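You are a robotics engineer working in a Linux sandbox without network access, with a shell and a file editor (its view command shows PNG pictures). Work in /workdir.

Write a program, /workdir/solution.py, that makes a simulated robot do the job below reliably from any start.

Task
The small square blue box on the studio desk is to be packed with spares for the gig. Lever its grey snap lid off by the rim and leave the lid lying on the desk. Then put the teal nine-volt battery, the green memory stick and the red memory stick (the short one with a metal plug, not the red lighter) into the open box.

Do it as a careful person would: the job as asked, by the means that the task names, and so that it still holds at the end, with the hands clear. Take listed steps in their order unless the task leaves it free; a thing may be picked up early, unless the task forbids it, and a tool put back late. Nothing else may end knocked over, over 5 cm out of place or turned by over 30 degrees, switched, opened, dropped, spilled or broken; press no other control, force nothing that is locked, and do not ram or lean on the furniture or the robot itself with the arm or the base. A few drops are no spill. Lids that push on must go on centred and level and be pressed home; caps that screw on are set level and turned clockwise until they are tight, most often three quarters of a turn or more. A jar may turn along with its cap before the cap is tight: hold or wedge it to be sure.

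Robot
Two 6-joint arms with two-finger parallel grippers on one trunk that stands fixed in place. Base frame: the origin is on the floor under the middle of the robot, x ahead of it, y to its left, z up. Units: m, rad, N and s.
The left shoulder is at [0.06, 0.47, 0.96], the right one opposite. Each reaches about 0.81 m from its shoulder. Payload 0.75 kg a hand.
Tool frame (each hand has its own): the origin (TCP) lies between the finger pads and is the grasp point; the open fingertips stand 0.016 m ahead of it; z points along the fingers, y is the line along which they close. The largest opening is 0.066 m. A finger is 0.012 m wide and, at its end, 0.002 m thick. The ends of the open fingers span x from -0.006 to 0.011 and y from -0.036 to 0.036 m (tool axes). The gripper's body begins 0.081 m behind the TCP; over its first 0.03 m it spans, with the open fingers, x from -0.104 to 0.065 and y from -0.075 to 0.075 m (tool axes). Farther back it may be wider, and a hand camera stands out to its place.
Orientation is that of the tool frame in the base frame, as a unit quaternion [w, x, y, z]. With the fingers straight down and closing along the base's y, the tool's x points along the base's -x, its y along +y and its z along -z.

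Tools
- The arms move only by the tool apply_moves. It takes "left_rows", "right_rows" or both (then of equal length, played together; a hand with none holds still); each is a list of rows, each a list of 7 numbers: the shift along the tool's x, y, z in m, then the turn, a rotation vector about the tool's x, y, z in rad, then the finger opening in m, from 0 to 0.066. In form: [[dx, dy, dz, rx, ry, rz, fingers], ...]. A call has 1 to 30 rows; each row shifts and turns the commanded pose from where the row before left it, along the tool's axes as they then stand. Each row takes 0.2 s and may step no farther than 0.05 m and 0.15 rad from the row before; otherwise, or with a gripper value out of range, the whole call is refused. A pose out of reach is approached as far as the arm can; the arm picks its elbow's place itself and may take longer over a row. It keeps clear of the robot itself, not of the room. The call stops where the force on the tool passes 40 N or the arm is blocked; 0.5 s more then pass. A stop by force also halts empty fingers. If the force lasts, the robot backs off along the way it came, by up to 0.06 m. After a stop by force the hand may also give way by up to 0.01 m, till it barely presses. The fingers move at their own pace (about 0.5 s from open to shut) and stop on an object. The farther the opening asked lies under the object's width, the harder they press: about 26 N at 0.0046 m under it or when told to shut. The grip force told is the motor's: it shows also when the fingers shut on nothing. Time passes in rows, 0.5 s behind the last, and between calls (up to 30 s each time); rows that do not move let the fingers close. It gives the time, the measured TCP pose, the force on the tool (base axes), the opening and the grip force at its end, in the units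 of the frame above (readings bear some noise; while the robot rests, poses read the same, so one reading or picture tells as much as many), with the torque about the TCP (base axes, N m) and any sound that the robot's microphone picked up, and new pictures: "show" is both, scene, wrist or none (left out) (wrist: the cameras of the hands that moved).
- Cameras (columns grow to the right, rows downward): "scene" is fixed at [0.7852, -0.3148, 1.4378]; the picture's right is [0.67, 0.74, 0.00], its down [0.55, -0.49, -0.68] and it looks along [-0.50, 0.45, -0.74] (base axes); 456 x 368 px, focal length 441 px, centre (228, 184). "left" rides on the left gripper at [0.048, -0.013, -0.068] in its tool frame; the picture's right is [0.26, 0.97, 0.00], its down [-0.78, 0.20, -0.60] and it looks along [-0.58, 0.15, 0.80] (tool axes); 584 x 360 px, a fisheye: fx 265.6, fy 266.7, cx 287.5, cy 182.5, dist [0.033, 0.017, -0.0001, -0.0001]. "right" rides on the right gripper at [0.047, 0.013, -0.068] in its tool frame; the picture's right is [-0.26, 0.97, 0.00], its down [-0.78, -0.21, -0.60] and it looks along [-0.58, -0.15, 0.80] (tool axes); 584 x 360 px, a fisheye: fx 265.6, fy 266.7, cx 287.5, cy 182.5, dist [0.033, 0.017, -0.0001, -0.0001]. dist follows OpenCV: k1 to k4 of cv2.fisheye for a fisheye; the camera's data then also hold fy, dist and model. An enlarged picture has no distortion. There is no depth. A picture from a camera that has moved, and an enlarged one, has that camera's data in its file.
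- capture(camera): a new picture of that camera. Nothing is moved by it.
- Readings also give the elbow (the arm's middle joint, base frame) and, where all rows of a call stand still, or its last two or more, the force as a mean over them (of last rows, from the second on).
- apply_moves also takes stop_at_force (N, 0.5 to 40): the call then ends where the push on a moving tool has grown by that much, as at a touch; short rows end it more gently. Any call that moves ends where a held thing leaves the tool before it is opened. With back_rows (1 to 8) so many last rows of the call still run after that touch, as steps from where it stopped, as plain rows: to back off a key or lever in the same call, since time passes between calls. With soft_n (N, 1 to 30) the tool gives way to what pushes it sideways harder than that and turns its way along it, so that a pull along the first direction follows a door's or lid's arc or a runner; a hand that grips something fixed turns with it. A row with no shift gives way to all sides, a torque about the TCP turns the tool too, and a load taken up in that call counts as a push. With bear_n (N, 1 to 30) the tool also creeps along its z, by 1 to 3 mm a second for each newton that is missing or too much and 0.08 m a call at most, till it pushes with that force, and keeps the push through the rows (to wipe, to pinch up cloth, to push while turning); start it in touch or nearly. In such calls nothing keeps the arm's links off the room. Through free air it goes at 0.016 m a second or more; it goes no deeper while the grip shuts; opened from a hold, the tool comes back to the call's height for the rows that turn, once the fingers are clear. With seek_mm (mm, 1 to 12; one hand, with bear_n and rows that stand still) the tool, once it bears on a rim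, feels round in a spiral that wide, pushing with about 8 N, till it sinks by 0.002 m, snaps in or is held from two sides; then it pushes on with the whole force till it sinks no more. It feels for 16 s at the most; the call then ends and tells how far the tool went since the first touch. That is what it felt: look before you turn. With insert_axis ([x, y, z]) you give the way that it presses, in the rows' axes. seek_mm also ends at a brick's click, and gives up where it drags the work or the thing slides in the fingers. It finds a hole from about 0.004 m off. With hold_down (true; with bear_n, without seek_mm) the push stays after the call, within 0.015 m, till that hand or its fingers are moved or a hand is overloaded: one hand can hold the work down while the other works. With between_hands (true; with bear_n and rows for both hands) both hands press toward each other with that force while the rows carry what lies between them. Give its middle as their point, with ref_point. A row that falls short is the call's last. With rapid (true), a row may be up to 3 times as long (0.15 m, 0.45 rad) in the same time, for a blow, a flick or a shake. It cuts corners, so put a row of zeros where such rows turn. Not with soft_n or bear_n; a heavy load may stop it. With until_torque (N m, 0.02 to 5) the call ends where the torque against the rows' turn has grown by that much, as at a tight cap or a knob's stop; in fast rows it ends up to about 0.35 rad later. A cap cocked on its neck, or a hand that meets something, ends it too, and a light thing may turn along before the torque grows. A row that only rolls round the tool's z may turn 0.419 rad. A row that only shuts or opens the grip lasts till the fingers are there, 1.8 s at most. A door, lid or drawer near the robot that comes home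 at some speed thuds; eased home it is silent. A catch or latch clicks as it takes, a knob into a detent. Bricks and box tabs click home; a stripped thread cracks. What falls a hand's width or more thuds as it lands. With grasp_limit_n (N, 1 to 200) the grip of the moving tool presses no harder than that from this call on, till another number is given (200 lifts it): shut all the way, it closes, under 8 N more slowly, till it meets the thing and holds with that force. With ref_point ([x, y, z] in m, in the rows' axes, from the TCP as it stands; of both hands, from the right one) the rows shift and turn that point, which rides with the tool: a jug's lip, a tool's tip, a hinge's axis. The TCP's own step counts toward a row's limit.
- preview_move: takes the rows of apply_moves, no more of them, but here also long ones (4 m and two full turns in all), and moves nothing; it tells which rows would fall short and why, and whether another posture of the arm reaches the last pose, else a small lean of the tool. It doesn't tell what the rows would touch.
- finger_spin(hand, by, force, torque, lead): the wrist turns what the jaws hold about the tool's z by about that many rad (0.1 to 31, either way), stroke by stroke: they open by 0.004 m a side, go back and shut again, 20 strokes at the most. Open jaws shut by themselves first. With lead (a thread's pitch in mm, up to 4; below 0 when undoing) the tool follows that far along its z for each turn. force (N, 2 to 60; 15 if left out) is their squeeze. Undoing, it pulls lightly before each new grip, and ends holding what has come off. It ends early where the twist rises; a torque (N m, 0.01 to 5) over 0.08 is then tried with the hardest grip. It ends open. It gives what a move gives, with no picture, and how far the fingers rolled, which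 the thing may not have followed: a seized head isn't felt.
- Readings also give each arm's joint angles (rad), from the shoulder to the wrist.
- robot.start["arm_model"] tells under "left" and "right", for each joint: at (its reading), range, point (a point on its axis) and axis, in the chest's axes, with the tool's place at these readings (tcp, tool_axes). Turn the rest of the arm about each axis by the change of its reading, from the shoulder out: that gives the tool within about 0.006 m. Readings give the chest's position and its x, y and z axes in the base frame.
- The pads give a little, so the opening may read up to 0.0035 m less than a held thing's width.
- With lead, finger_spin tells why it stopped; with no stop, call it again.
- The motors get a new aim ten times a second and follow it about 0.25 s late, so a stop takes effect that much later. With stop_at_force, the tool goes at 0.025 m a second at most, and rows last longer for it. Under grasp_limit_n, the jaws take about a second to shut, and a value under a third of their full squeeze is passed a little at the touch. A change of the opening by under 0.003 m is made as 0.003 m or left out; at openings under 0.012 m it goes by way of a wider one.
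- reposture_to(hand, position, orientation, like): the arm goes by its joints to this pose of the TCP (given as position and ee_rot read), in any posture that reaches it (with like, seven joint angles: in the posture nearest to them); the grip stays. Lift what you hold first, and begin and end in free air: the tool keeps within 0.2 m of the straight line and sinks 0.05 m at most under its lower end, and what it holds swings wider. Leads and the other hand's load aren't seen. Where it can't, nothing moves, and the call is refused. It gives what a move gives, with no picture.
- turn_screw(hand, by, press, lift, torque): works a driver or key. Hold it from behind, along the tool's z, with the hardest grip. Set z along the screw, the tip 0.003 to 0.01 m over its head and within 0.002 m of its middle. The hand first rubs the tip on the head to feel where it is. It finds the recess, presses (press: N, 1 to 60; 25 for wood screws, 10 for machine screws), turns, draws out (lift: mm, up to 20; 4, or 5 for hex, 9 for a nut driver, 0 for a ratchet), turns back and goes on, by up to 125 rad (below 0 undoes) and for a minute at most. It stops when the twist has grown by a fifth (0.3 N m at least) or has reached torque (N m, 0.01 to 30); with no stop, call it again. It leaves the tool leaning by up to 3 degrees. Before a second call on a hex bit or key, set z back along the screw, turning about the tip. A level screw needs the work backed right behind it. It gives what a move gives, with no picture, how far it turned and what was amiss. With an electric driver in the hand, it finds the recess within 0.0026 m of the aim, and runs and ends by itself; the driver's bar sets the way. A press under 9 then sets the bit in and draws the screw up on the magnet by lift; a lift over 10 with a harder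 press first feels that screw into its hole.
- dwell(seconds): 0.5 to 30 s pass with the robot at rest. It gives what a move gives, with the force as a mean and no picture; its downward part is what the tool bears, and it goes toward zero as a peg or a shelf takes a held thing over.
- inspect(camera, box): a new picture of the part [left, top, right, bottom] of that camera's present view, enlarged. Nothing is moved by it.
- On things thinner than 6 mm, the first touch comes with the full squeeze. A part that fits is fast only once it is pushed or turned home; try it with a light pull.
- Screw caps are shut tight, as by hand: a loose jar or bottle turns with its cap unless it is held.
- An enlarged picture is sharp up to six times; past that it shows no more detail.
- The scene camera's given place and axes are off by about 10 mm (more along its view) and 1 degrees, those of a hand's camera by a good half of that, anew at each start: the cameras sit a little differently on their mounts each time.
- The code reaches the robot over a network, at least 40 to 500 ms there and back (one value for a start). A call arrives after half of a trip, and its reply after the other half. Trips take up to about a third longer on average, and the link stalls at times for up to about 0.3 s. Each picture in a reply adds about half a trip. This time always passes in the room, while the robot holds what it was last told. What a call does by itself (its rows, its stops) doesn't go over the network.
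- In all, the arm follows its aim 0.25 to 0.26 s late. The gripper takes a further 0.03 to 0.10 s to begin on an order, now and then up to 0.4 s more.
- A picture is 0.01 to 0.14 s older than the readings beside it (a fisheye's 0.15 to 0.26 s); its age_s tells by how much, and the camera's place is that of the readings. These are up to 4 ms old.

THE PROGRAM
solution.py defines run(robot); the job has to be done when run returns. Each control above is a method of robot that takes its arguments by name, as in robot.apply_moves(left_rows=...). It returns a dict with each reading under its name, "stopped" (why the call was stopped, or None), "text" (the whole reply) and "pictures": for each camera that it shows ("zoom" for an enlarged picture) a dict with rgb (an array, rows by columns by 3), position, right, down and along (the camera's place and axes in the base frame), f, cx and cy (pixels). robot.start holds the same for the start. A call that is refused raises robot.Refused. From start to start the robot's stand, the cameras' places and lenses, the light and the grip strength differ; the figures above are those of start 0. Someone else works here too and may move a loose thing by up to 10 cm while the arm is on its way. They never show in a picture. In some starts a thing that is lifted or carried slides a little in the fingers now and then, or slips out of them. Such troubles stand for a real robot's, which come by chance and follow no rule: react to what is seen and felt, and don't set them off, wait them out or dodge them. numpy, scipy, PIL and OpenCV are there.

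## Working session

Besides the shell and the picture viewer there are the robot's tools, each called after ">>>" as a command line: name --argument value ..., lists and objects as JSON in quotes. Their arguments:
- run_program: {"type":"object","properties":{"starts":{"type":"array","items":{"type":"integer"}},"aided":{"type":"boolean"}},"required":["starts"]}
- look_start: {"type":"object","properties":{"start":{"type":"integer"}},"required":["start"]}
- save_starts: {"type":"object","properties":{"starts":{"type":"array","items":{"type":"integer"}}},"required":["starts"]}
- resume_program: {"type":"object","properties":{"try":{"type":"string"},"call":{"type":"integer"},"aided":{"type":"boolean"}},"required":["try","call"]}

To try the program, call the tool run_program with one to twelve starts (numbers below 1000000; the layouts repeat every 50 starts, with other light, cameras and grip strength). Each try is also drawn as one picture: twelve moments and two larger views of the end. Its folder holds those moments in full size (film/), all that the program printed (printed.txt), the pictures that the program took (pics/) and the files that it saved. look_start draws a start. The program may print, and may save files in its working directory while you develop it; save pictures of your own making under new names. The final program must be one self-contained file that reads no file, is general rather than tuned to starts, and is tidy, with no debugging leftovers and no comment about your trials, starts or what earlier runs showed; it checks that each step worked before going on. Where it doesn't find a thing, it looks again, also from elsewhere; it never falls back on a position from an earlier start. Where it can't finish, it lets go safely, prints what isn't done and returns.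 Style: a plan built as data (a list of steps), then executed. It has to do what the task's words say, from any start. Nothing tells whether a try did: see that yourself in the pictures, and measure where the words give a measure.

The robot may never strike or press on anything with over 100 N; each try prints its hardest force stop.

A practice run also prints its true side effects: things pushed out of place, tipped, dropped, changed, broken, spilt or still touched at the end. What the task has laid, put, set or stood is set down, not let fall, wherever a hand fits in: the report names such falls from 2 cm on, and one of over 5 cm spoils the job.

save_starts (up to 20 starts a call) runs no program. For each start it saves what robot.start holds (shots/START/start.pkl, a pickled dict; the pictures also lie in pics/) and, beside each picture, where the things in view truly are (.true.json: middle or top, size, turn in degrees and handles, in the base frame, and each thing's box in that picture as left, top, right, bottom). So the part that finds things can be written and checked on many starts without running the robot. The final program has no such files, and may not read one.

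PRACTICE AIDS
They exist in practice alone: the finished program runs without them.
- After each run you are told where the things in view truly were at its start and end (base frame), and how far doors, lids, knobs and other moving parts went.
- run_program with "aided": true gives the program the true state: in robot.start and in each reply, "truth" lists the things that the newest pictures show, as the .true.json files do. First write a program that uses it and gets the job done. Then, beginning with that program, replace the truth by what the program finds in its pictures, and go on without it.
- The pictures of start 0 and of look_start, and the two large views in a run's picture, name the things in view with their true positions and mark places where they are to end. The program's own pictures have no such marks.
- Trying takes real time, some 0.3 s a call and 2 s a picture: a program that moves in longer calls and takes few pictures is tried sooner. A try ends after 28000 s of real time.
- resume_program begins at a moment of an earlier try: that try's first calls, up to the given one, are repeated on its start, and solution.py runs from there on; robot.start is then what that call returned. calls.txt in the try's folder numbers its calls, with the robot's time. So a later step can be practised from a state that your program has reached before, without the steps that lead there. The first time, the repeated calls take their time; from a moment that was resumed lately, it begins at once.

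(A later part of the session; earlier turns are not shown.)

View /workdir/viz/t.jpg

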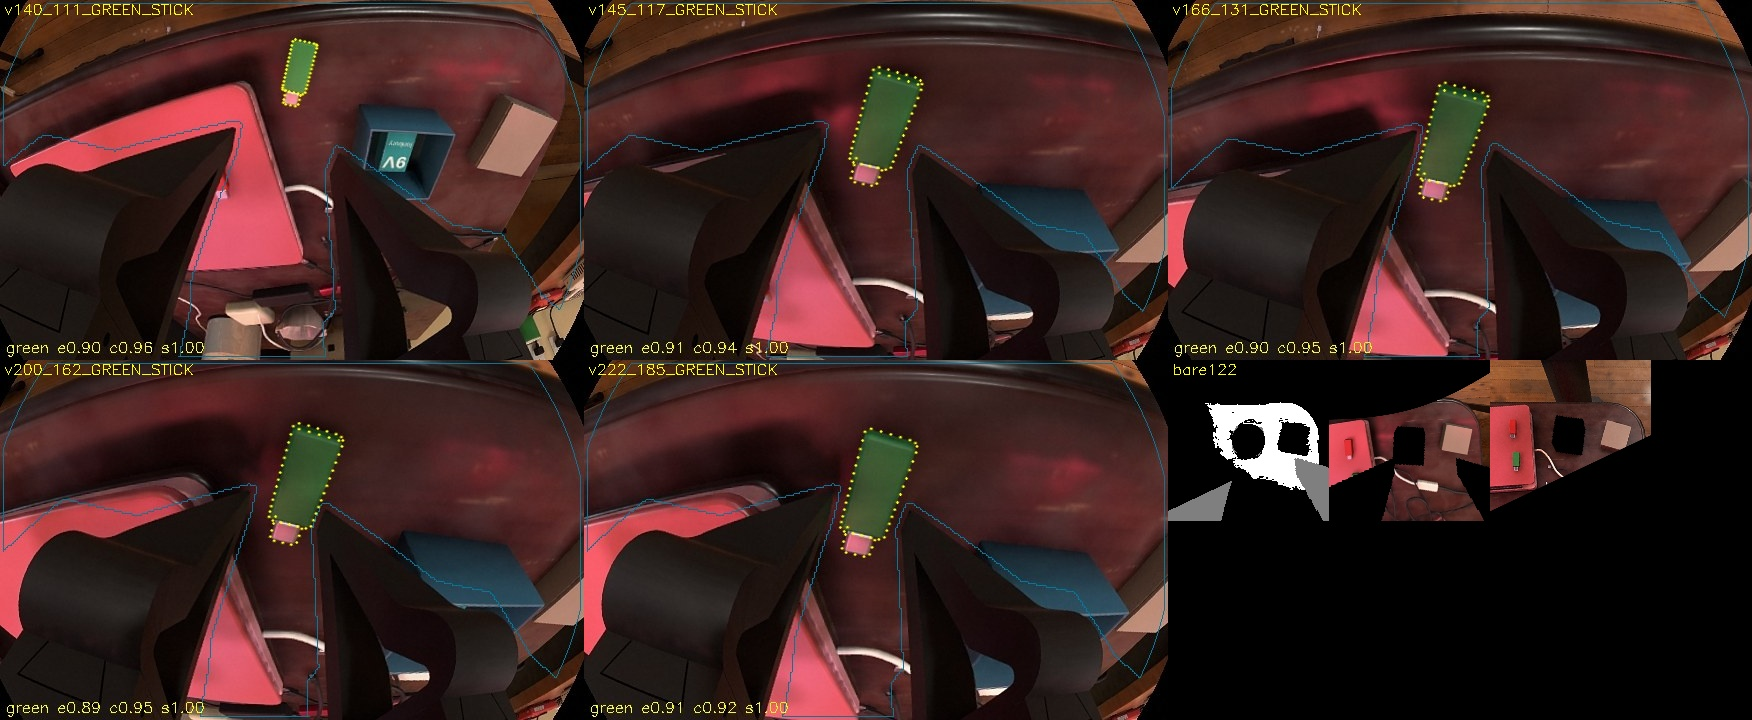

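```bash
cd /workdir && cat src/b_robot.py
```

```text
# ---------------------------------------------------------------- bare places on the desk

DESK_CELL = 0.003
DESK_PATCH = grid(*[np.arange(-0.24, 0.2401, DESK_CELL)] * 2, [0.0])[:, :, 0]


def bare_desk(sights):
    """A map around the box, from (view, box pose) pairs: 1 where the desk is bare, 0.5 where unseen."""
    radius = np.linalg.norm(DESK_PATCH, axis=-1)
    ring = (radius > 0.055) & (radius < 0.085)
    bare = np.full(radius.shape, -1.0)
    for view, box in sights:
        view.hide(box.shape.solids(box.pose, 0.004))
        pixels = view.pixels_of(box.pose[:3, 3] + DESK_PATCH)
        seen = view.sample(view.clear, pixels) > 0.99
        if (seen & ring).sum() < 100:
            continue
        a, b, light = (view.sample(channel, pixels) for channel in view.hue)
        like_desk = seen
        for channel, tolerance in ((a, 0.35), (b, 0.15), (np.log(light + 8), 0.85)):
            like_desk = like_desk & (abs(channel - np.median(channel[seen & ring])) < tolerance)
        slope = np.linalg.norm(np.gradient(view.sample(view.tone, pixels), axis=(0, 1)), axis=(0, 3))
        smooth = like_desk & (slope < 0.6)
        _, regions = cv2.connectedComponents(smooth.astype(np.uint8), connectivity=4)
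        joined = smooth & np.isin(regions, regions[ring])
        bare = np.where(seen, np.maximum(bare, joined), bare)
    return np.where(radius < 0.05, 0, np.where(bare < 0, 0.5, bare))


def bare_spots(bare, radius, wanted):
    """Offsets from the box, ordered by how bare the desk is around them and how near they are to `wanted`."""
    cells = int(radius / DESK_CELL)
    disc = cv2.getStructuringElement(cv2.MORPH_ELLIPSE, (2 * cells + 1,) * 2).astype(float)
    share = cv2.filter2D(bare, -1, disc / disc.sum(), borderType=cv2.BORDER_CONSTANT)
    cost = (1 - share + 3 * np.linalg.norm(DESK_PATCH - wanted, axis=-1))[::2, ::2].ravel()
    good = share[::2, ::2].ravel() > 0.6
    return DESK_PATCH[::2, ::2].reshape(-1, 3)[good][np.argsort(cost[good])]


# ---------------------------------------------------------------- the arms

FULL_OPENING = 0.066
SPARE_REACH = 0.042  # nearer to full stretch, the joints' friction reads as a large force
SPARE_LEAD = np.array([3, 6, 0, 6, 12, 12, 12]) / 1000


def aimed(azimuth, pitch, roll=0):
    """Fingers toward the azimuth and `pitch` degrees below the horizon. At roll 0 the jaws close level."""
    return yawed(azimuth) @ turn([0, np.radians(pitch - 90), 0]) @ np.diag([-1.0, 1, -1]) @ yawed(roll)


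def tips_at(rotation, place):
    return pose(rotation, place - rotation @ TIP)


def backed_off(tool, distance):
    return shifted(tool, -distance * tool[:3, 2])


class Arm:
    """What is known of one arm. Poses are in the base frame as this arm's own camera sees it."""

    def __init__(self, name, start):
        model = start["arm_model"][name]
        self.name, self.side = name, 1 if name == "left" else -1
        self.chain = np.vstack([model["point"], model["tcp"]]) + start["chest position"]
        self.axes, self.chain_angles = np.array(model["axis"]), np.array(model["at"])
        self.shoulder, elbow, wrist, tcp = self.chain[[1, 3, 5, 7]]
        self.span = np.linalg.norm(elbow - self.shoulder) + np.linalg.norm(wrist - elbow)
        self.hand_length = np.linalg.norm(tcp - wrist)
        self.read(start)
        self.command, self.opening = self.reading, float(np.clip(self.width, 0, FULL_OPENING))
        self.mount = inverse(self.reading) @ View(start["pictures"][name]).pose
        self.level = np.eye(3)
        self.load = None

    def read(self, reply):
        w, x, y, z = reply[self.name + "_ee_rot"]
        self.reading = pose(Rotation.from_quat([x, y, z, w]).as_matrix(), reply[self.name + "_position"])
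        self.angles = np.array(reply[self.name + "_joint angles"])
        self.width, self.squeeze = reply[self.name + "_gripper_width"], reply[self.name + "_finger_force"]

    @property
    def tool(self):
        return pose(self.level @ self.reading[:3, :3], self.reading[:3, 3])

    def jacobian(self, angles):
        chain, axes = self.chain.copy(), self.axes.copy()
        for j, angle in enumerate(angles - self.chain_angles):
            rotation = turn(axes[j] * angle)
            chain[j:], axes[j:] = chain[j] + (chain[j:] - chain[j]) @ rotation.T, axes[j:] @ rotation.T
        return np.hstack([np.cross(axes, chain[-1] - chain[:-1]), axes]).T

    def command_for(self, goal):
        """The command that brings the tool to the goal, though each joint trails it by its friction and sag."""
        goal, angles = pose(self.level.T @ goal[:3, :3], goal[:3, 3]), self.angles
        lead = np.linalg.pinv(self.jacobian(angles), 0.01) @ twist(self.reading, self.command)
        for _ in range(10):
            jacobian = self.jacobian(angles)
            way = np.linalg.pinv(jacobian, 0.01) @ twist(self.reading, goal)
            angles = angles + way / 10
        reach = np.linalg.norm(backed_off(goal, self.hand_length)[:2, 3] - self.shoulder[:2])
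        onward = np.array([2.5, 21 - 25 * reach, 0, 7, 0, 0, 0]) / 1000
        back = np.array([-2.0, 19 - 100 * reach, 0, -7, 0, 0, 0]) / 1000
        lead = np.clip(lead, back - SPARE_LEAD, onward + SPARE_LEAD)
        lead = np.where((way > 0.001) & (onward > 0), np.maximum(lead, onward), lead)
        lead = np.where((way < -0.001) & (back < 0), np.minimum(lead, back), lead)
        return nudged(goal, jacobian @ lead)

    def turn_to(self, goal):
        """The turn from the command to the goal, in the tool's axes; the long way round where the wrist would jam."""
        short = Rotation.from_matrix(self.command[:3, :3].T @ goal[:3, :3]).as_rotvec()
        about_up = self.command[2, :3] @ short
        jams = abs(about_up) > 1 and abs(self.side * self.angles[6] + about_up) > np.pi
        return short - 2 * np.pi * unit(short) * jams

    def bearing(self, place):
        return np.degrees(np.arctan2(*(place - self.shoulder)[1::-1]))

    def reaches(self, tool, spare=SPARE_REACH):
        return np.linalg.norm(backed_off(tool, self.hand_length)[:3, 3] - self.shoulder) < self.span - spare

    def steepest(self, place, azimuth):
        """The steepest pitch at which the fingertips reach the place and a little above it, or 0."""
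        if abs(wrapped(azimuth - self.bearing(place))) > 100:
            return 0
        pitches = np.arange(42, 91, 2)
        fingers = np.exp(1j * np.radians(azimuth)) * np.cos(np.radians(pitches))
        fingers = np.c_[fingers.real, fingers.imag, -np.sin(np.radians(pitches))]
        wrists = place + 0.05 * UP - (self.hand_length + TIP_Z) * fingers
        return int(pitches[np.linalg.norm(wrists - self.shoulder, axis=1) < self.span - SPARE_REACH].max(initial=0))

    def view(self, picture):
        view = View(picture)
        view.pose = self.tool @ self.mount
        view.hide([moved_solid(self.tool, solid) for solid in finger_solids(max(self.width, 0))])
        return view

    def level_by(self, upright_thing):
        """Corrects the hand's tilt from a thing that stands upright, and gives that thing's corrected pose."""
        tilt = turn(np.cross(upright_thing[:3, 2], UP))
        in_tool = inverse(self.tool) @ upright_thing
        self.level = tilt @ self.level
        return self.tool @ in_tool

    @property
    def is_borne(self):
        """Whether something keeps the tool from sinking."""
        return (self.reading - self.command)[2, 3] > 0.008

    @property
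    def holds_something(self):
        return self.squeeze > 3 and self.width > 0.003

    def holds(self, width):
        return self.holds_something and abs(self.width - width) < 0.006


# ---------------------------------------------------------------- planning grips and placings

Thing = namedtuple("Thing", "name shapes")
Grip = namedtuple("Grip", "angle pitch")
Load = namedtuple("Load", "shape in_tool width pitch taken_at")
Relay = namedtuple("Relay", "merit arm grip offset rotation")

INNER_HALF, RIM, BOX_FLOOR = 0.033, 0.042, 0.004
LEAST_PACKING_PITCH = 64
NARROW, WIDE = 0.012, 0.022  # how much wider than the item the jaws stand as they close in


def crosswise(grip):
    """Whether the jaws close on the item's ends rather than on its long sides."""
    return abs(wrapped(grip.angle, 180)) > 45


def grip_width(item, grip):
    return item.shape.size[0 if crosswise(grip) else 1]


def grip_pose(item, grip):
    """The tool's pose for the grip, with the lowest corner of the fingertips just over the item's underside."""
    rotation = aimed(heading(item.pose) + grip.angle, grip.pitch)
    height = max(item.shape.size[2] - 0.012, 0.002) + abs(rotation[2, 0]) * (TIP_FRONT - TIP[0])
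    return tips_at(rotation, item.pose[:3, 3] + height * UP)


def finger_backs(opening):
    """Points on the outer edges of the fingers' ends."""
    depth = np.arange(0, 0.05, 0.002)[:, None]
    return np.vstack([[x, side * (opening / 2 + 0.0005), TIP_Z] + depth * [flare, side * FLARE_OUT, -1]
                      for side in (-1, 1) for x, flare in ((TIP_FRONT, FLARE_FRONT), (TIP_BACK, -FLARE_BACK))])


def crowded(item, grip, obstacles, spare=NARROW, margin=0.0):
    """Whether the open fingers would come within the margin of one of the obstacles."""
    points = carry(grip_pose(item, grip), finger_backs(grip_width(item, grip) + spare))
    return any(((points @ normals.T) < offsets + margin).all(1).any() for normals, offsets in obstacles)


def best_grip(arm, item, obstacles, sides):
    """The grip that best combines steep fingers with jaws square to the item's long sides, or None."""
    def merit(grip):
        return (min(grip.pitch, 56) + 0.1 * grip.pitch - 0.6 * abs(wrapped(grip.angle, 90))
                - 10 * crosswise(grip) - 30 * crowded(item, grip, obstacles))

    options = [Grip(side + skew, arm.steepest(item.pose[:3, 3], heading(item.pose) + side + skew))
               for side in sides for skew in range(-24, 25, 6)]
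    return max((grip for grip in options if grip.pitch), key=merit, default=None)


def packing_grip(arm, item, box):
    """A grip with which the arm can both take the item and lower it level into the box, or None."""
    at_box = arm.steepest(box.pose[:3, 3], arm.bearing(box.pose[:3, 3])) - 2
    options = [Grip(side, min(arm.steepest(item.pose[:3, 3], heading(item.pose) + side), at_box)) for side in (0, 180)]
    best = max(options, key=lambda grip: grip.pitch)
    return best if best.pitch >= LEAST_PACKING_PITCH else None


def relays(arm, grip, item, packer, box, bare):
    """The ways in which the arm can move the item to a bare spot from which the packer can pack it."""
    offsets, walls = bare_spots(bare, 0.04, [-0.075, -0.05 * packer.side, 0]), box.shape.solids(box.pose)
    square = 90 * round(grip.angle / 90)
    for rank, offset in enumerate(offsets[abs(offsets @ box.pose[:3, :3]).max(1) > 0.076][:150]):
        place = box.pose[:3, 3] + offset
        for azimuth in range(-150, 151, 10):
            pitch = min(arm.steepest(place, azimuth), grip.pitch + 8)
            there = item._replace(pose=pose(yawed(azimuth - square), place))
            onward = pitch >= 50 and packing_grip(packer, there, box)
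            if onward:
                tight = any(crowded(there, one, walls, WIDE, 0.01) for one in (onward, Grip(square, pitch)))
                merit = (min(pitch, 64) + 0.5 * min(onward.pitch, 80) - 0.3 * rank - 0.3 * abs(grip.angle - square)
                         - 40 * tight)
                yield Relay(merit, arm, grip._replace(pitch=min(grip.pitch, pitch)), offset, aimed(azimuth, pitch))


def resting(load, rotation, place):
    """The tool's pose that has the load's middle over the place, and its lowest corner at that height."""
    held = pose(rotation) @ load.in_tool
    middle, corners = carry(held, load.shape.middle), carry(held, load.shape.corners)
    return pose(rotation, place - np.r_[middle[:2], corners[:, 2].min()])


def near_walls(box, eye):
    """Those walls of the open box that stand between the eye and its inside."""
    sides = [box @ pose(yawed(yaw)) for yaw in range(0, 360, 90)]
    wall = cuboid([INNER_HALF - 0.001, -0.06, -0.01], [0.06, 0.06, RIM])
    return [moved_solid(side, wall) for side in sides if carry(inverse(side), eye)[0] > INNER_HALF]


def packing_pose(arm, load, box, bed):
    """The tool's pose in the box's frame that sets the load on the bed with the most room to the walls."""
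    fingers, options = finger_backs(load.width + 0.005), []
    for azimuth in range(-180, 180, 10):
        swing = abs(wrapped(heading(box) + azimuth - arm.bearing(box[:3, 3])))
        for gap, slant in product(np.arange(0.002, 0.015, 0.003), (0, 4, 8)) if swing < 95 else ():
            tool = resting(load, aimed(azimuth, load.pitch - slant), (bed + gap) * UP)
            body, tips = carry(tool @ load.in_tool, load.shape.corners), carry(tool, fingers)
            points = np.vstack([body + 0.003, body - 0.003, tips[tips[:, 2] < RIM + 0.002]])[:, :2]
            room = INNER_HALF - np.ptp(points, axis=0).max() / 2
            tool = shifted(tool, -np.r_[points.max(0) + points.min(0), 0] / 2)
            if arm.reaches(shifted(box @ tool, 0.05 * UP), SPARE_REACH - 0.004):
                options.append((min(room, 0.006) - 0.25 * gap - 4e-4 * slant - 1e-5 * swing, tool))
    if not options:
        raise Setback("the box is out of reach")
    return max(options, key=lambda option: option[0])[1]


# ---------------------------------------------------------------- planning the levering

# Ways of the left and the right lower fingertip, as (out from the box's middle, over the desk) in mm.
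TO_THE_RIMS = np.array([[(85, 110), (75, 120)], [(65, 65), (60, 82)], [(48, 41), (45, 60)],
                        [(38.5, 32), (39.5, 47.5)]]) / 1000
WEDGE_OPENING, LEAST_BITE, PINCHED_RIM = 0.045, 0.012, 0.018
CARRIED_RIM = 0.1  # the height at which the hanging lid's lowest corner clears the box
FIRM_BEARING, HARDEST_BEARING = 0.024, 0.036  # how far the two commands together lie inside the box
HARDEST_LIFT = 0.036  # how far a command may lie over its fingertip


def squared(box):
    """The box's pose, turned by quarter turns to lie as nearly along the base's axes as it can."""
    return pose(yawed(wrapped(heading(box), 90)), box[:3, 3])


class Lever:
    """A hand that comes at the box from its own side, one finger over the other, swung by `swing` toward the robot."""

    def __init__(self, arm, box, opening, pitch, swing=0):
        self.arm, self.box, self.opening, self.pitch = arm, box, opening, pitch
        self.rotation = aimed(-arm.side * (90 - swing), pitch, -90 * arm.side)

    @property
    def frame(self):
        return squared(self.box.pose)

    @property
    def axes(self):
        """Along the rim, out from the box and up."""
        return self.frame[:3, :3] * [1, self.arm.side, 1]

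    def at(self, out, height, opening=None):
        """The tool's pose that has the lower fingertip so far out from the box's middle and so high."""
< truncated lines 305-614 >
....6 * wedge_low, -0.002, 0.002)
            drop = np.clip(pusher.lead[2] - pusher_low - 0.003, 0, 0.005)
            pusher_lift = np.clip(0.001 + 2 * pusher_low, -drop, 0.005)
            reply = self.drive({self.left: wedge.advanced(inward, wedge_lift),
                                self.right: pusher.advanced(inward, pusher_lift)},
                               {arm: arm.width for arm in self.arms}, rest=1)
            if "pop" in (reply.get("heard") or "") or overhang(wedge, pusher) > LEAST_BITE:
                return
        raise Setback("the lid's snap did not let go")

    def slide_lid(self, wedge, pusher):
        """Pushes the sprung lid on till it stands out far enough over the left fingertip; gives how far.

        While the lid still sits on its lip, the left jaws narrow, so that the lower finger raises the rim.
        """
        for _ in range(8):
            bite = overhang(wedge, pusher)
            if bite > LEAST_BITE or self.left.squeeze > 12:
                return max(bite, 0.004)
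            if bite < 0.006 and wedge.opening > 0.03:
                wedge.opening -= 0.006
            self.drive({self.left: wedge.advanced(0, 0), self.right: pusher.advanced(0.002, 0)},
                       {self.left: wedge.opening}, rest=1)
        raise Setback("the lid did not come off its lip")

    def lever_up(self, wedge):
        """Pinches the freed rim and lifts it, so that the lid swings up about its far edge and comes away."""
        left, right = self.arms
        self.go({right: shifted(right.tool, 0.02 * UP)}, step=0.02)
        self.go({right: backed_off(shifted(right.tool, 0.04 * UP), 0.05)})
        self.set_jaws(left, min(wedge.opening, 0.034))
        self.set_jaws(left, 0.0)
        left.load = Load(LID, None, PINCHED_RIM, wedge.pitch, left.tool)
        self.go({left: shifted(left.tool, (wedge.at(0, CARRIED_RIM, left.width) - left.tool)[2, 3] * UP)},
                step=0.008, within=0.006)
        self.check_load(left, BOX_LID)

    def lay_lid(self, wedge, bite, bare):
        """Sets the lid's low edge on a bare spot, lowers the rim on the finger under it and draws that out."""
        left, (along, back, _) = self.left, wedge.axes.T
        spot = next((s for s in bare_spots(bare, 0.05, 0.11 * back) if max(s @ back, abs(s @ along)) > 0.09), None)
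        if spot is None:
            raise Setback("there is no room for the lid")
        out = LID.size[1] / 2 - bite
        edge_drop = (LID.size[1] - bite) * np.sin(np.radians(wedge.pitch + 3))
        down = shifted(wedge.at(out, 0, left.width), spot)
        self.go({left: shifted(down, (left.tool - down)[2, 3] * UP)}, step=0.02)
        self.check_load(left, BOX_LID)
        self.go({left: shifted(down, edge_drop * UP)}, step=0.012)
        left.load = None
        self.set_jaws(left, 0.03)
        lowered = shifted(wedge.at(out + 0.006, 0.003, WEDGE_OPENING), spot)
        self.go({left: lowered}, {left: WEDGE_OPENING}, step=0.006)
        self.go({left: shifted(lowered, 0.05 * back)}, step=0.01)
        self.go({left: shifted(lowered, 0.07 * back + 0.025 * UP)}, step=0.015)
        self.known[BOX_LID] = Sighting(LID, shifted(wedge.frame, spot), 1, 1, 1)
        self.known[BOX] = wedge.box._replace(shape=OPEN_BOX)

    def check_lid(self):
        x, y = self.find(BOX).pose[:2, 3]
        view = self.look_at(self.left, x, y + 0.05)
        box, lid = self.follow(self.left, view, BOX, self.known[BOX], 0.04), self.note(self.left, view, BOX_LID)
        if not (lid and lid.edges > 0.65 and 0.065 < apart(lid.pose, box.pose) < 0.21
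                and abs((lid.pose - box.pose)[2, 3]) < 0.025):
            self.known.pop(BOX_LID, None)
            raise Setback("the lid is not seen lying flat on the desk")

    # ---- steps: the spares

    def pack(self, thing):
        inside = thing in self.handled and thing not in self.known and self.look_into_box(self.left, thing)
        if not inside:
            if self.packer(thing) is None:
                self.pass_over(thing)
            arm, grip = self.packer(thing) or (None, None)
            if arm is None:
                raise Setback(f"no hand reaches both the {thing.name} and the box")
            self.pick(arm, thing, grip)
            self.lower_into_box(arm, thing)
            inside = self.look_into_box(arm, thing)
        if not inside:
            raise Setback(f"the {thing.name} is not seen in the box")
        self.in_box.add(thing)

    def bed(self, thing):
        """How high over the desk the thing comes to lie in the box, on those that are in it."""
        return BOX_FLOOR + sum(other.shapes[0].size[2] for other in self.in_box - {thing})

    def obstacles(self):
        return [solid for thing in (BOX, BOX_LID) if thing in self.known
                for solid in self.known[thing].shape.solids(self.known[thing].pose)]

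    def needs_other_grip(self, thing):
        """Where the fingers have twice failed to get at its sides, the thing is next taken by its ends."""
        return self.failed_grips[thing] % 3 == 2

    def packer(self, thing):
        """The arm and grip with which the thing can go straight into the box, or None."""
        box, item = self.find(BOX), self.find(thing)
        options = [(arm, packing_grip(arm, item, box)) for arm in self.arms if not self.needs_other_grip(thing)]
        options = [(arm, grip) for arm, grip in options if grip and not crowded(item, grip, self.obstacles())]
        return max(options, key=lambda option: option[1].pitch, default=None)

    def pick(self, arm, thing, grip):
        """Closes in on the thing, looking on the way, and lifts it. After a failed grip: narrower and deeper."""
        item, failed = self.known[thing], self.failed_grips[thing]
        width, azimuth = grip_width(item, grip), heading(item.pose) + grip.angle
        spare = NARROW if failed else WIDE
        self.take_turn(arm)
        for distance, tolerance in ((0.11, 0.035), (0.06, 0.02), (0.028, 0.012), (0.012, 0.008), (0, 0.008)):
            self.failed_grips[thing] = failed + (distance < 0.02)
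            goal = backed_off(grip_pose(item, grip), distance - 0.002 * min(failed, 2))
            view = self.go({arm: goal}, {arm: min(width + spare, FULL_OPENING)}, 0.04 if distance > 0.1 else 0.012,
                           within=None if distance else 0.003, pictures=True)[arm]
            item = self.follow(arm, view, thing, item, tolerance)
            half_turns = round(wrapped(azimuth - heading(item.pose) - grip.angle) / 180)
            grip = grip._replace(angle=grip.angle + 180 * half_turns)
            if distance > 0.05 and apart(item.pose, self.known[BOX].pose) < 0.13:
                self.glimpse_box(view)
                spare = NARROW if crowded(item, grip, self.obstacles(), WIDE, 0.005) else spare
                if not failed and crowded(item, grip, self.obstacles()):
                    self.failed_grips[thing] += 1
                    raise Setback(f"there is no room for the fingers beside the {thing.name}")
            if distance < 0.05 and arm.is_borne and (arm.tool - goal)[2, 3] > 0.014:
                raise Setback(f"the fingers do not get at the {thing.name}")
        if (arm.reading - arm.command)[2, 3] > 0.012:
            self.ease_off(arm)
        in_tool = inverse(arm.tool) @ item.pose @ pose(yawed(wrapped(grip.angle, 90)))
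        in_tool = shifted(in_tool, [0, -carry(in_tool, item.shape.middle)[1], 0])
        arm.load = Load(item.shape, in_tool, width, grip.pitch, arm.tool)
        self.handled.add(thing)
        self.in_box.discard(thing)
        del self.known[thing]
        self.set_jaws(arm, 0.0)
        if not arm.holds(width):
            raise Setback(f"the fingers missed the {thing.name}")
        del self.failed_grips[thing]
        self.rise(arm, max(0.082, arm.tool[2, 3] - self.desk + 0.025), step=0.015)
        self.check_load(arm, thing)

    def check_load(self, arm, thing, view=None):
        """Makes sure that the thing is still held, sees how it lies in the fingers and masks it in the view."""
        if not arm.holds(arm.load.width):
            self.set_jaws(arm, 0.0)
        if not arm.holds(arm.load.width):
            raise Setback(f"the {thing.name} slipped out of the fingers")
        if view:
            seen = best_sighting(view, arm.load.shape, [arm.tool @ arm.load.in_tool] * 3, IN_HAND)
            if plausible(seen):
                arm.load = arm.load._replace(in_tool=inverse(arm.tool) @ seen.pose)
            view.hide(arm.load.shape.solids(arm.tool @ arm.load.in_tool, 0.002))

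    def let_go(self, arm):
        self.set_jaws(arm, min(arm.load.width + 0.007, FULL_OPENING))
        left_at = Sighting(arm.load.shape, arm.tool @ arm.load.in_tool, 1, 1, 1)
        arm.load = None
        self.rise(arm, 0.09)
        return left_at

    def pass_over(self, thing):
        """One hand moves the thing to a bare spot from which a hand can pack it."""
        item, sides = self.find(thing), (90, 270) if self.needs_other_grip(thing) else (0, 90, 180, 270)
        grips = {arm: best_grip(arm, item, self.obstacles(), sides) for arm in self.arms}
        box, bare = self.survey()
        options = [option for arm, packer in product(self.arms, self.arms) if grips[arm]
                   for option in relays(arm, grips[arm], item, packer, box, bare)]
        if not options:
            del self.known[thing]
            self.failed_grips[thing] += self.needs_other_grip(thing)
            raise Setback(f"the {thing.name} cannot be brought within reach")
        _, arm, grip, offset, rotation = max(options, key=lambda option: option.merit)
        self.pick(arm, thing, grip)
        place = self.known[BOX].pose[:3, 3] + offset
        view = self.go({arm: resting(arm.load, rotation, np.r_[place[:2], self.desk + 0.06])},
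                       step=0.025, pictures=True)[arm]
        self.check_load(arm, thing, view)
        place = self.glimpse_box(view).pose[:3, 3] + offset
        goal = resting(arm.load, rotation, np.r_[place[:2], self.desk])
        self.go({arm: shifted(goal, 0.015 * UP)}, step=0.012)
        self.touch_down(arm, goal)
        self.check_load(arm, thing)
        left_at = self.let_go(arm)
        self.known[thing] = left_at._replace(pose=upright(left_at.pose))

    def lower_into_box(self, arm, thing):
        box, bed = self.known[BOX], self.bed(thing)
        for distance, tolerance in ((0.035, 0.04), (0, 0.012)):
            goal = box.pose @ packing_pose(arm, arm.load, box.pose, bed)
            view = self.go({arm: backed_off(shifted(goal, (RIM - bed + 0.012) * UP), distance)},
                           step=0.025 if distance else 0.012, pictures=True)[arm]
            self.check_load(arm, thing, view)
            box = self.follow(arm, view, BOX, box, tolerance)
        goal = box.pose @ packing_pose(arm, arm.load, box.pose, bed)
        self.go({arm: shifted(goal, (RIM - bed + 0.002) * UP)}, step=0.008, within=0.0025)
        self.go({arm: goal}, step=0.008, within=0.003)
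        self.check_load(arm, thing)
        self.let_go(arm)
        self.in_box.add(thing)

    def look_into_box(self, arm, thing):
        """Whether a hand sees the thing inside the box, below the rim. Against glare, it looks from several sides."""
        place = self.find(BOX).pose[:3, 3]
        azimuth = arm.bearing(place)
        tool = tips_at(aimed(azimuth, max(arm.steepest(place + 0.04 * UP, azimuth), 50)), place + 0.085 * UP)
        self.take_turn(arm)
        for aside in (0, 0.04, -0.04):
            goal = shifted(tool, yawed(azimuth) @ [-0.015, aside, 0])
            view = self.go({arm: goal}, {arm: 0.062}, pictures=True)[arm]
            box = self.follow(arm, view, BOX, self.known[BOX], 0.04).pose
            view.hide(near_walls(box, view.pose[:3, 3]))
            guesses = [box @ pose(yawed(yaw), self.bed(thing) * UP) for yaw in range(0, 360, 45)]
            seen = max((best_sighting(view, shape, guesses, IN_BOX) for shape in thing.shapes), key=worth)
            middle = carry(inverse(box) @ seen.pose, seen.shape.middle)
            within_walls = abs(middle[:2]).max() < INNER_HALF and -0.01 < middle[2] < RIM + 0.005
            if within_walls and plausible(seen) and seen.edges > 0.65:
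                return True
        return False

    # ---- after a setback

    def recover(self):
        """Puts back what is still held and draws the hands out from wherever they are."""
        for arm in self.arms:
            if arm.load:
                self.drive({arm: arm.reading}, rest=3)
                if arm.holds_something and apart(arm.tool, arm.load.taken_at) > 0.012:
                    self.rise(arm, 0.085)
                    self.go({arm: shifted(arm.load.taken_at, 0.04 * UP)}, step=0.025)
                    self.go({arm: arm.load.taken_at}, step=0.008)
                if arm.holds_something:
                    self.set_jaws(arm, min(arm.width + 0.01, FULL_OPENING))
                arm.load = None
        sideways = [arm for arm in self.arms if arm.tool[2, 3] < self.desk + 0.1 and abs(arm.tool[2, 1]) > 0.5]
        if sideways:
            self.drive({arm: arm.reading for arm in sideways}, {self.left: max(self.left.opening, 0.04)}, rest=2)
            self.go({arm: shifted(arm.tool, 0.045 * arm.tool[:3, 2] * [-1, -1, -0.3]) for arm in sideways}, step=0.015)
        for arm in self.arms:
            self.rise(arm, 0.13)


# A vital step is one without which the later ones cannot be done.
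Step = namedtuple("Step", "what action things tries vital")
PLAN = [
    Step("find where the hand cameras sit", Job.calibrate, (), tries=4, vital=True),
    Step("lever the lid off", Job.open_box, (), tries=8, vital=True),
    Step("leave the lid lying on the desk", Job.check_lid, (), tries=2, vital=False),
    Step("put the battery into the box", Job.pack, (NINE_VOLT,), tries=9, vital=False),
    Step("put the green memory stick into the box", Job.pack, (GREEN,), tries=9, vital=False),
    Step("put the red memory stick into the box", Job.pack, (RED,), tries=9, vital=False),
    Step("take the hands clear", Job.park, (), tries=3, vital=False),
]


def attempt(job, what, action, things=()):
    try:
        action(job, *things)
        return True
    except (Setback, job.robot.Refused, ValueError) as setback:
        print(f"{what}: {setback}")
        return False


def carry_out(job, step):
    for _ in range(step.tries):
        if attempt(job, step.what, step.action, step.things):
            return True
        any(attempt(job, "draw back", Job.recover) for _ in range(3))
    return False


def run(robot):
    job, not_done = Job(robot), []
    for k, step in enumerate(PLAN):
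        if not carry_out(job, step):
            not_done += PLAN[k:-1] if step.vital else [step]
            if step.vital:
                carry_out(job, PLAN[-1])
                break
    print("Not done: " + "; ".join(step.what for step in not_done) if not_done else "Done.")
```

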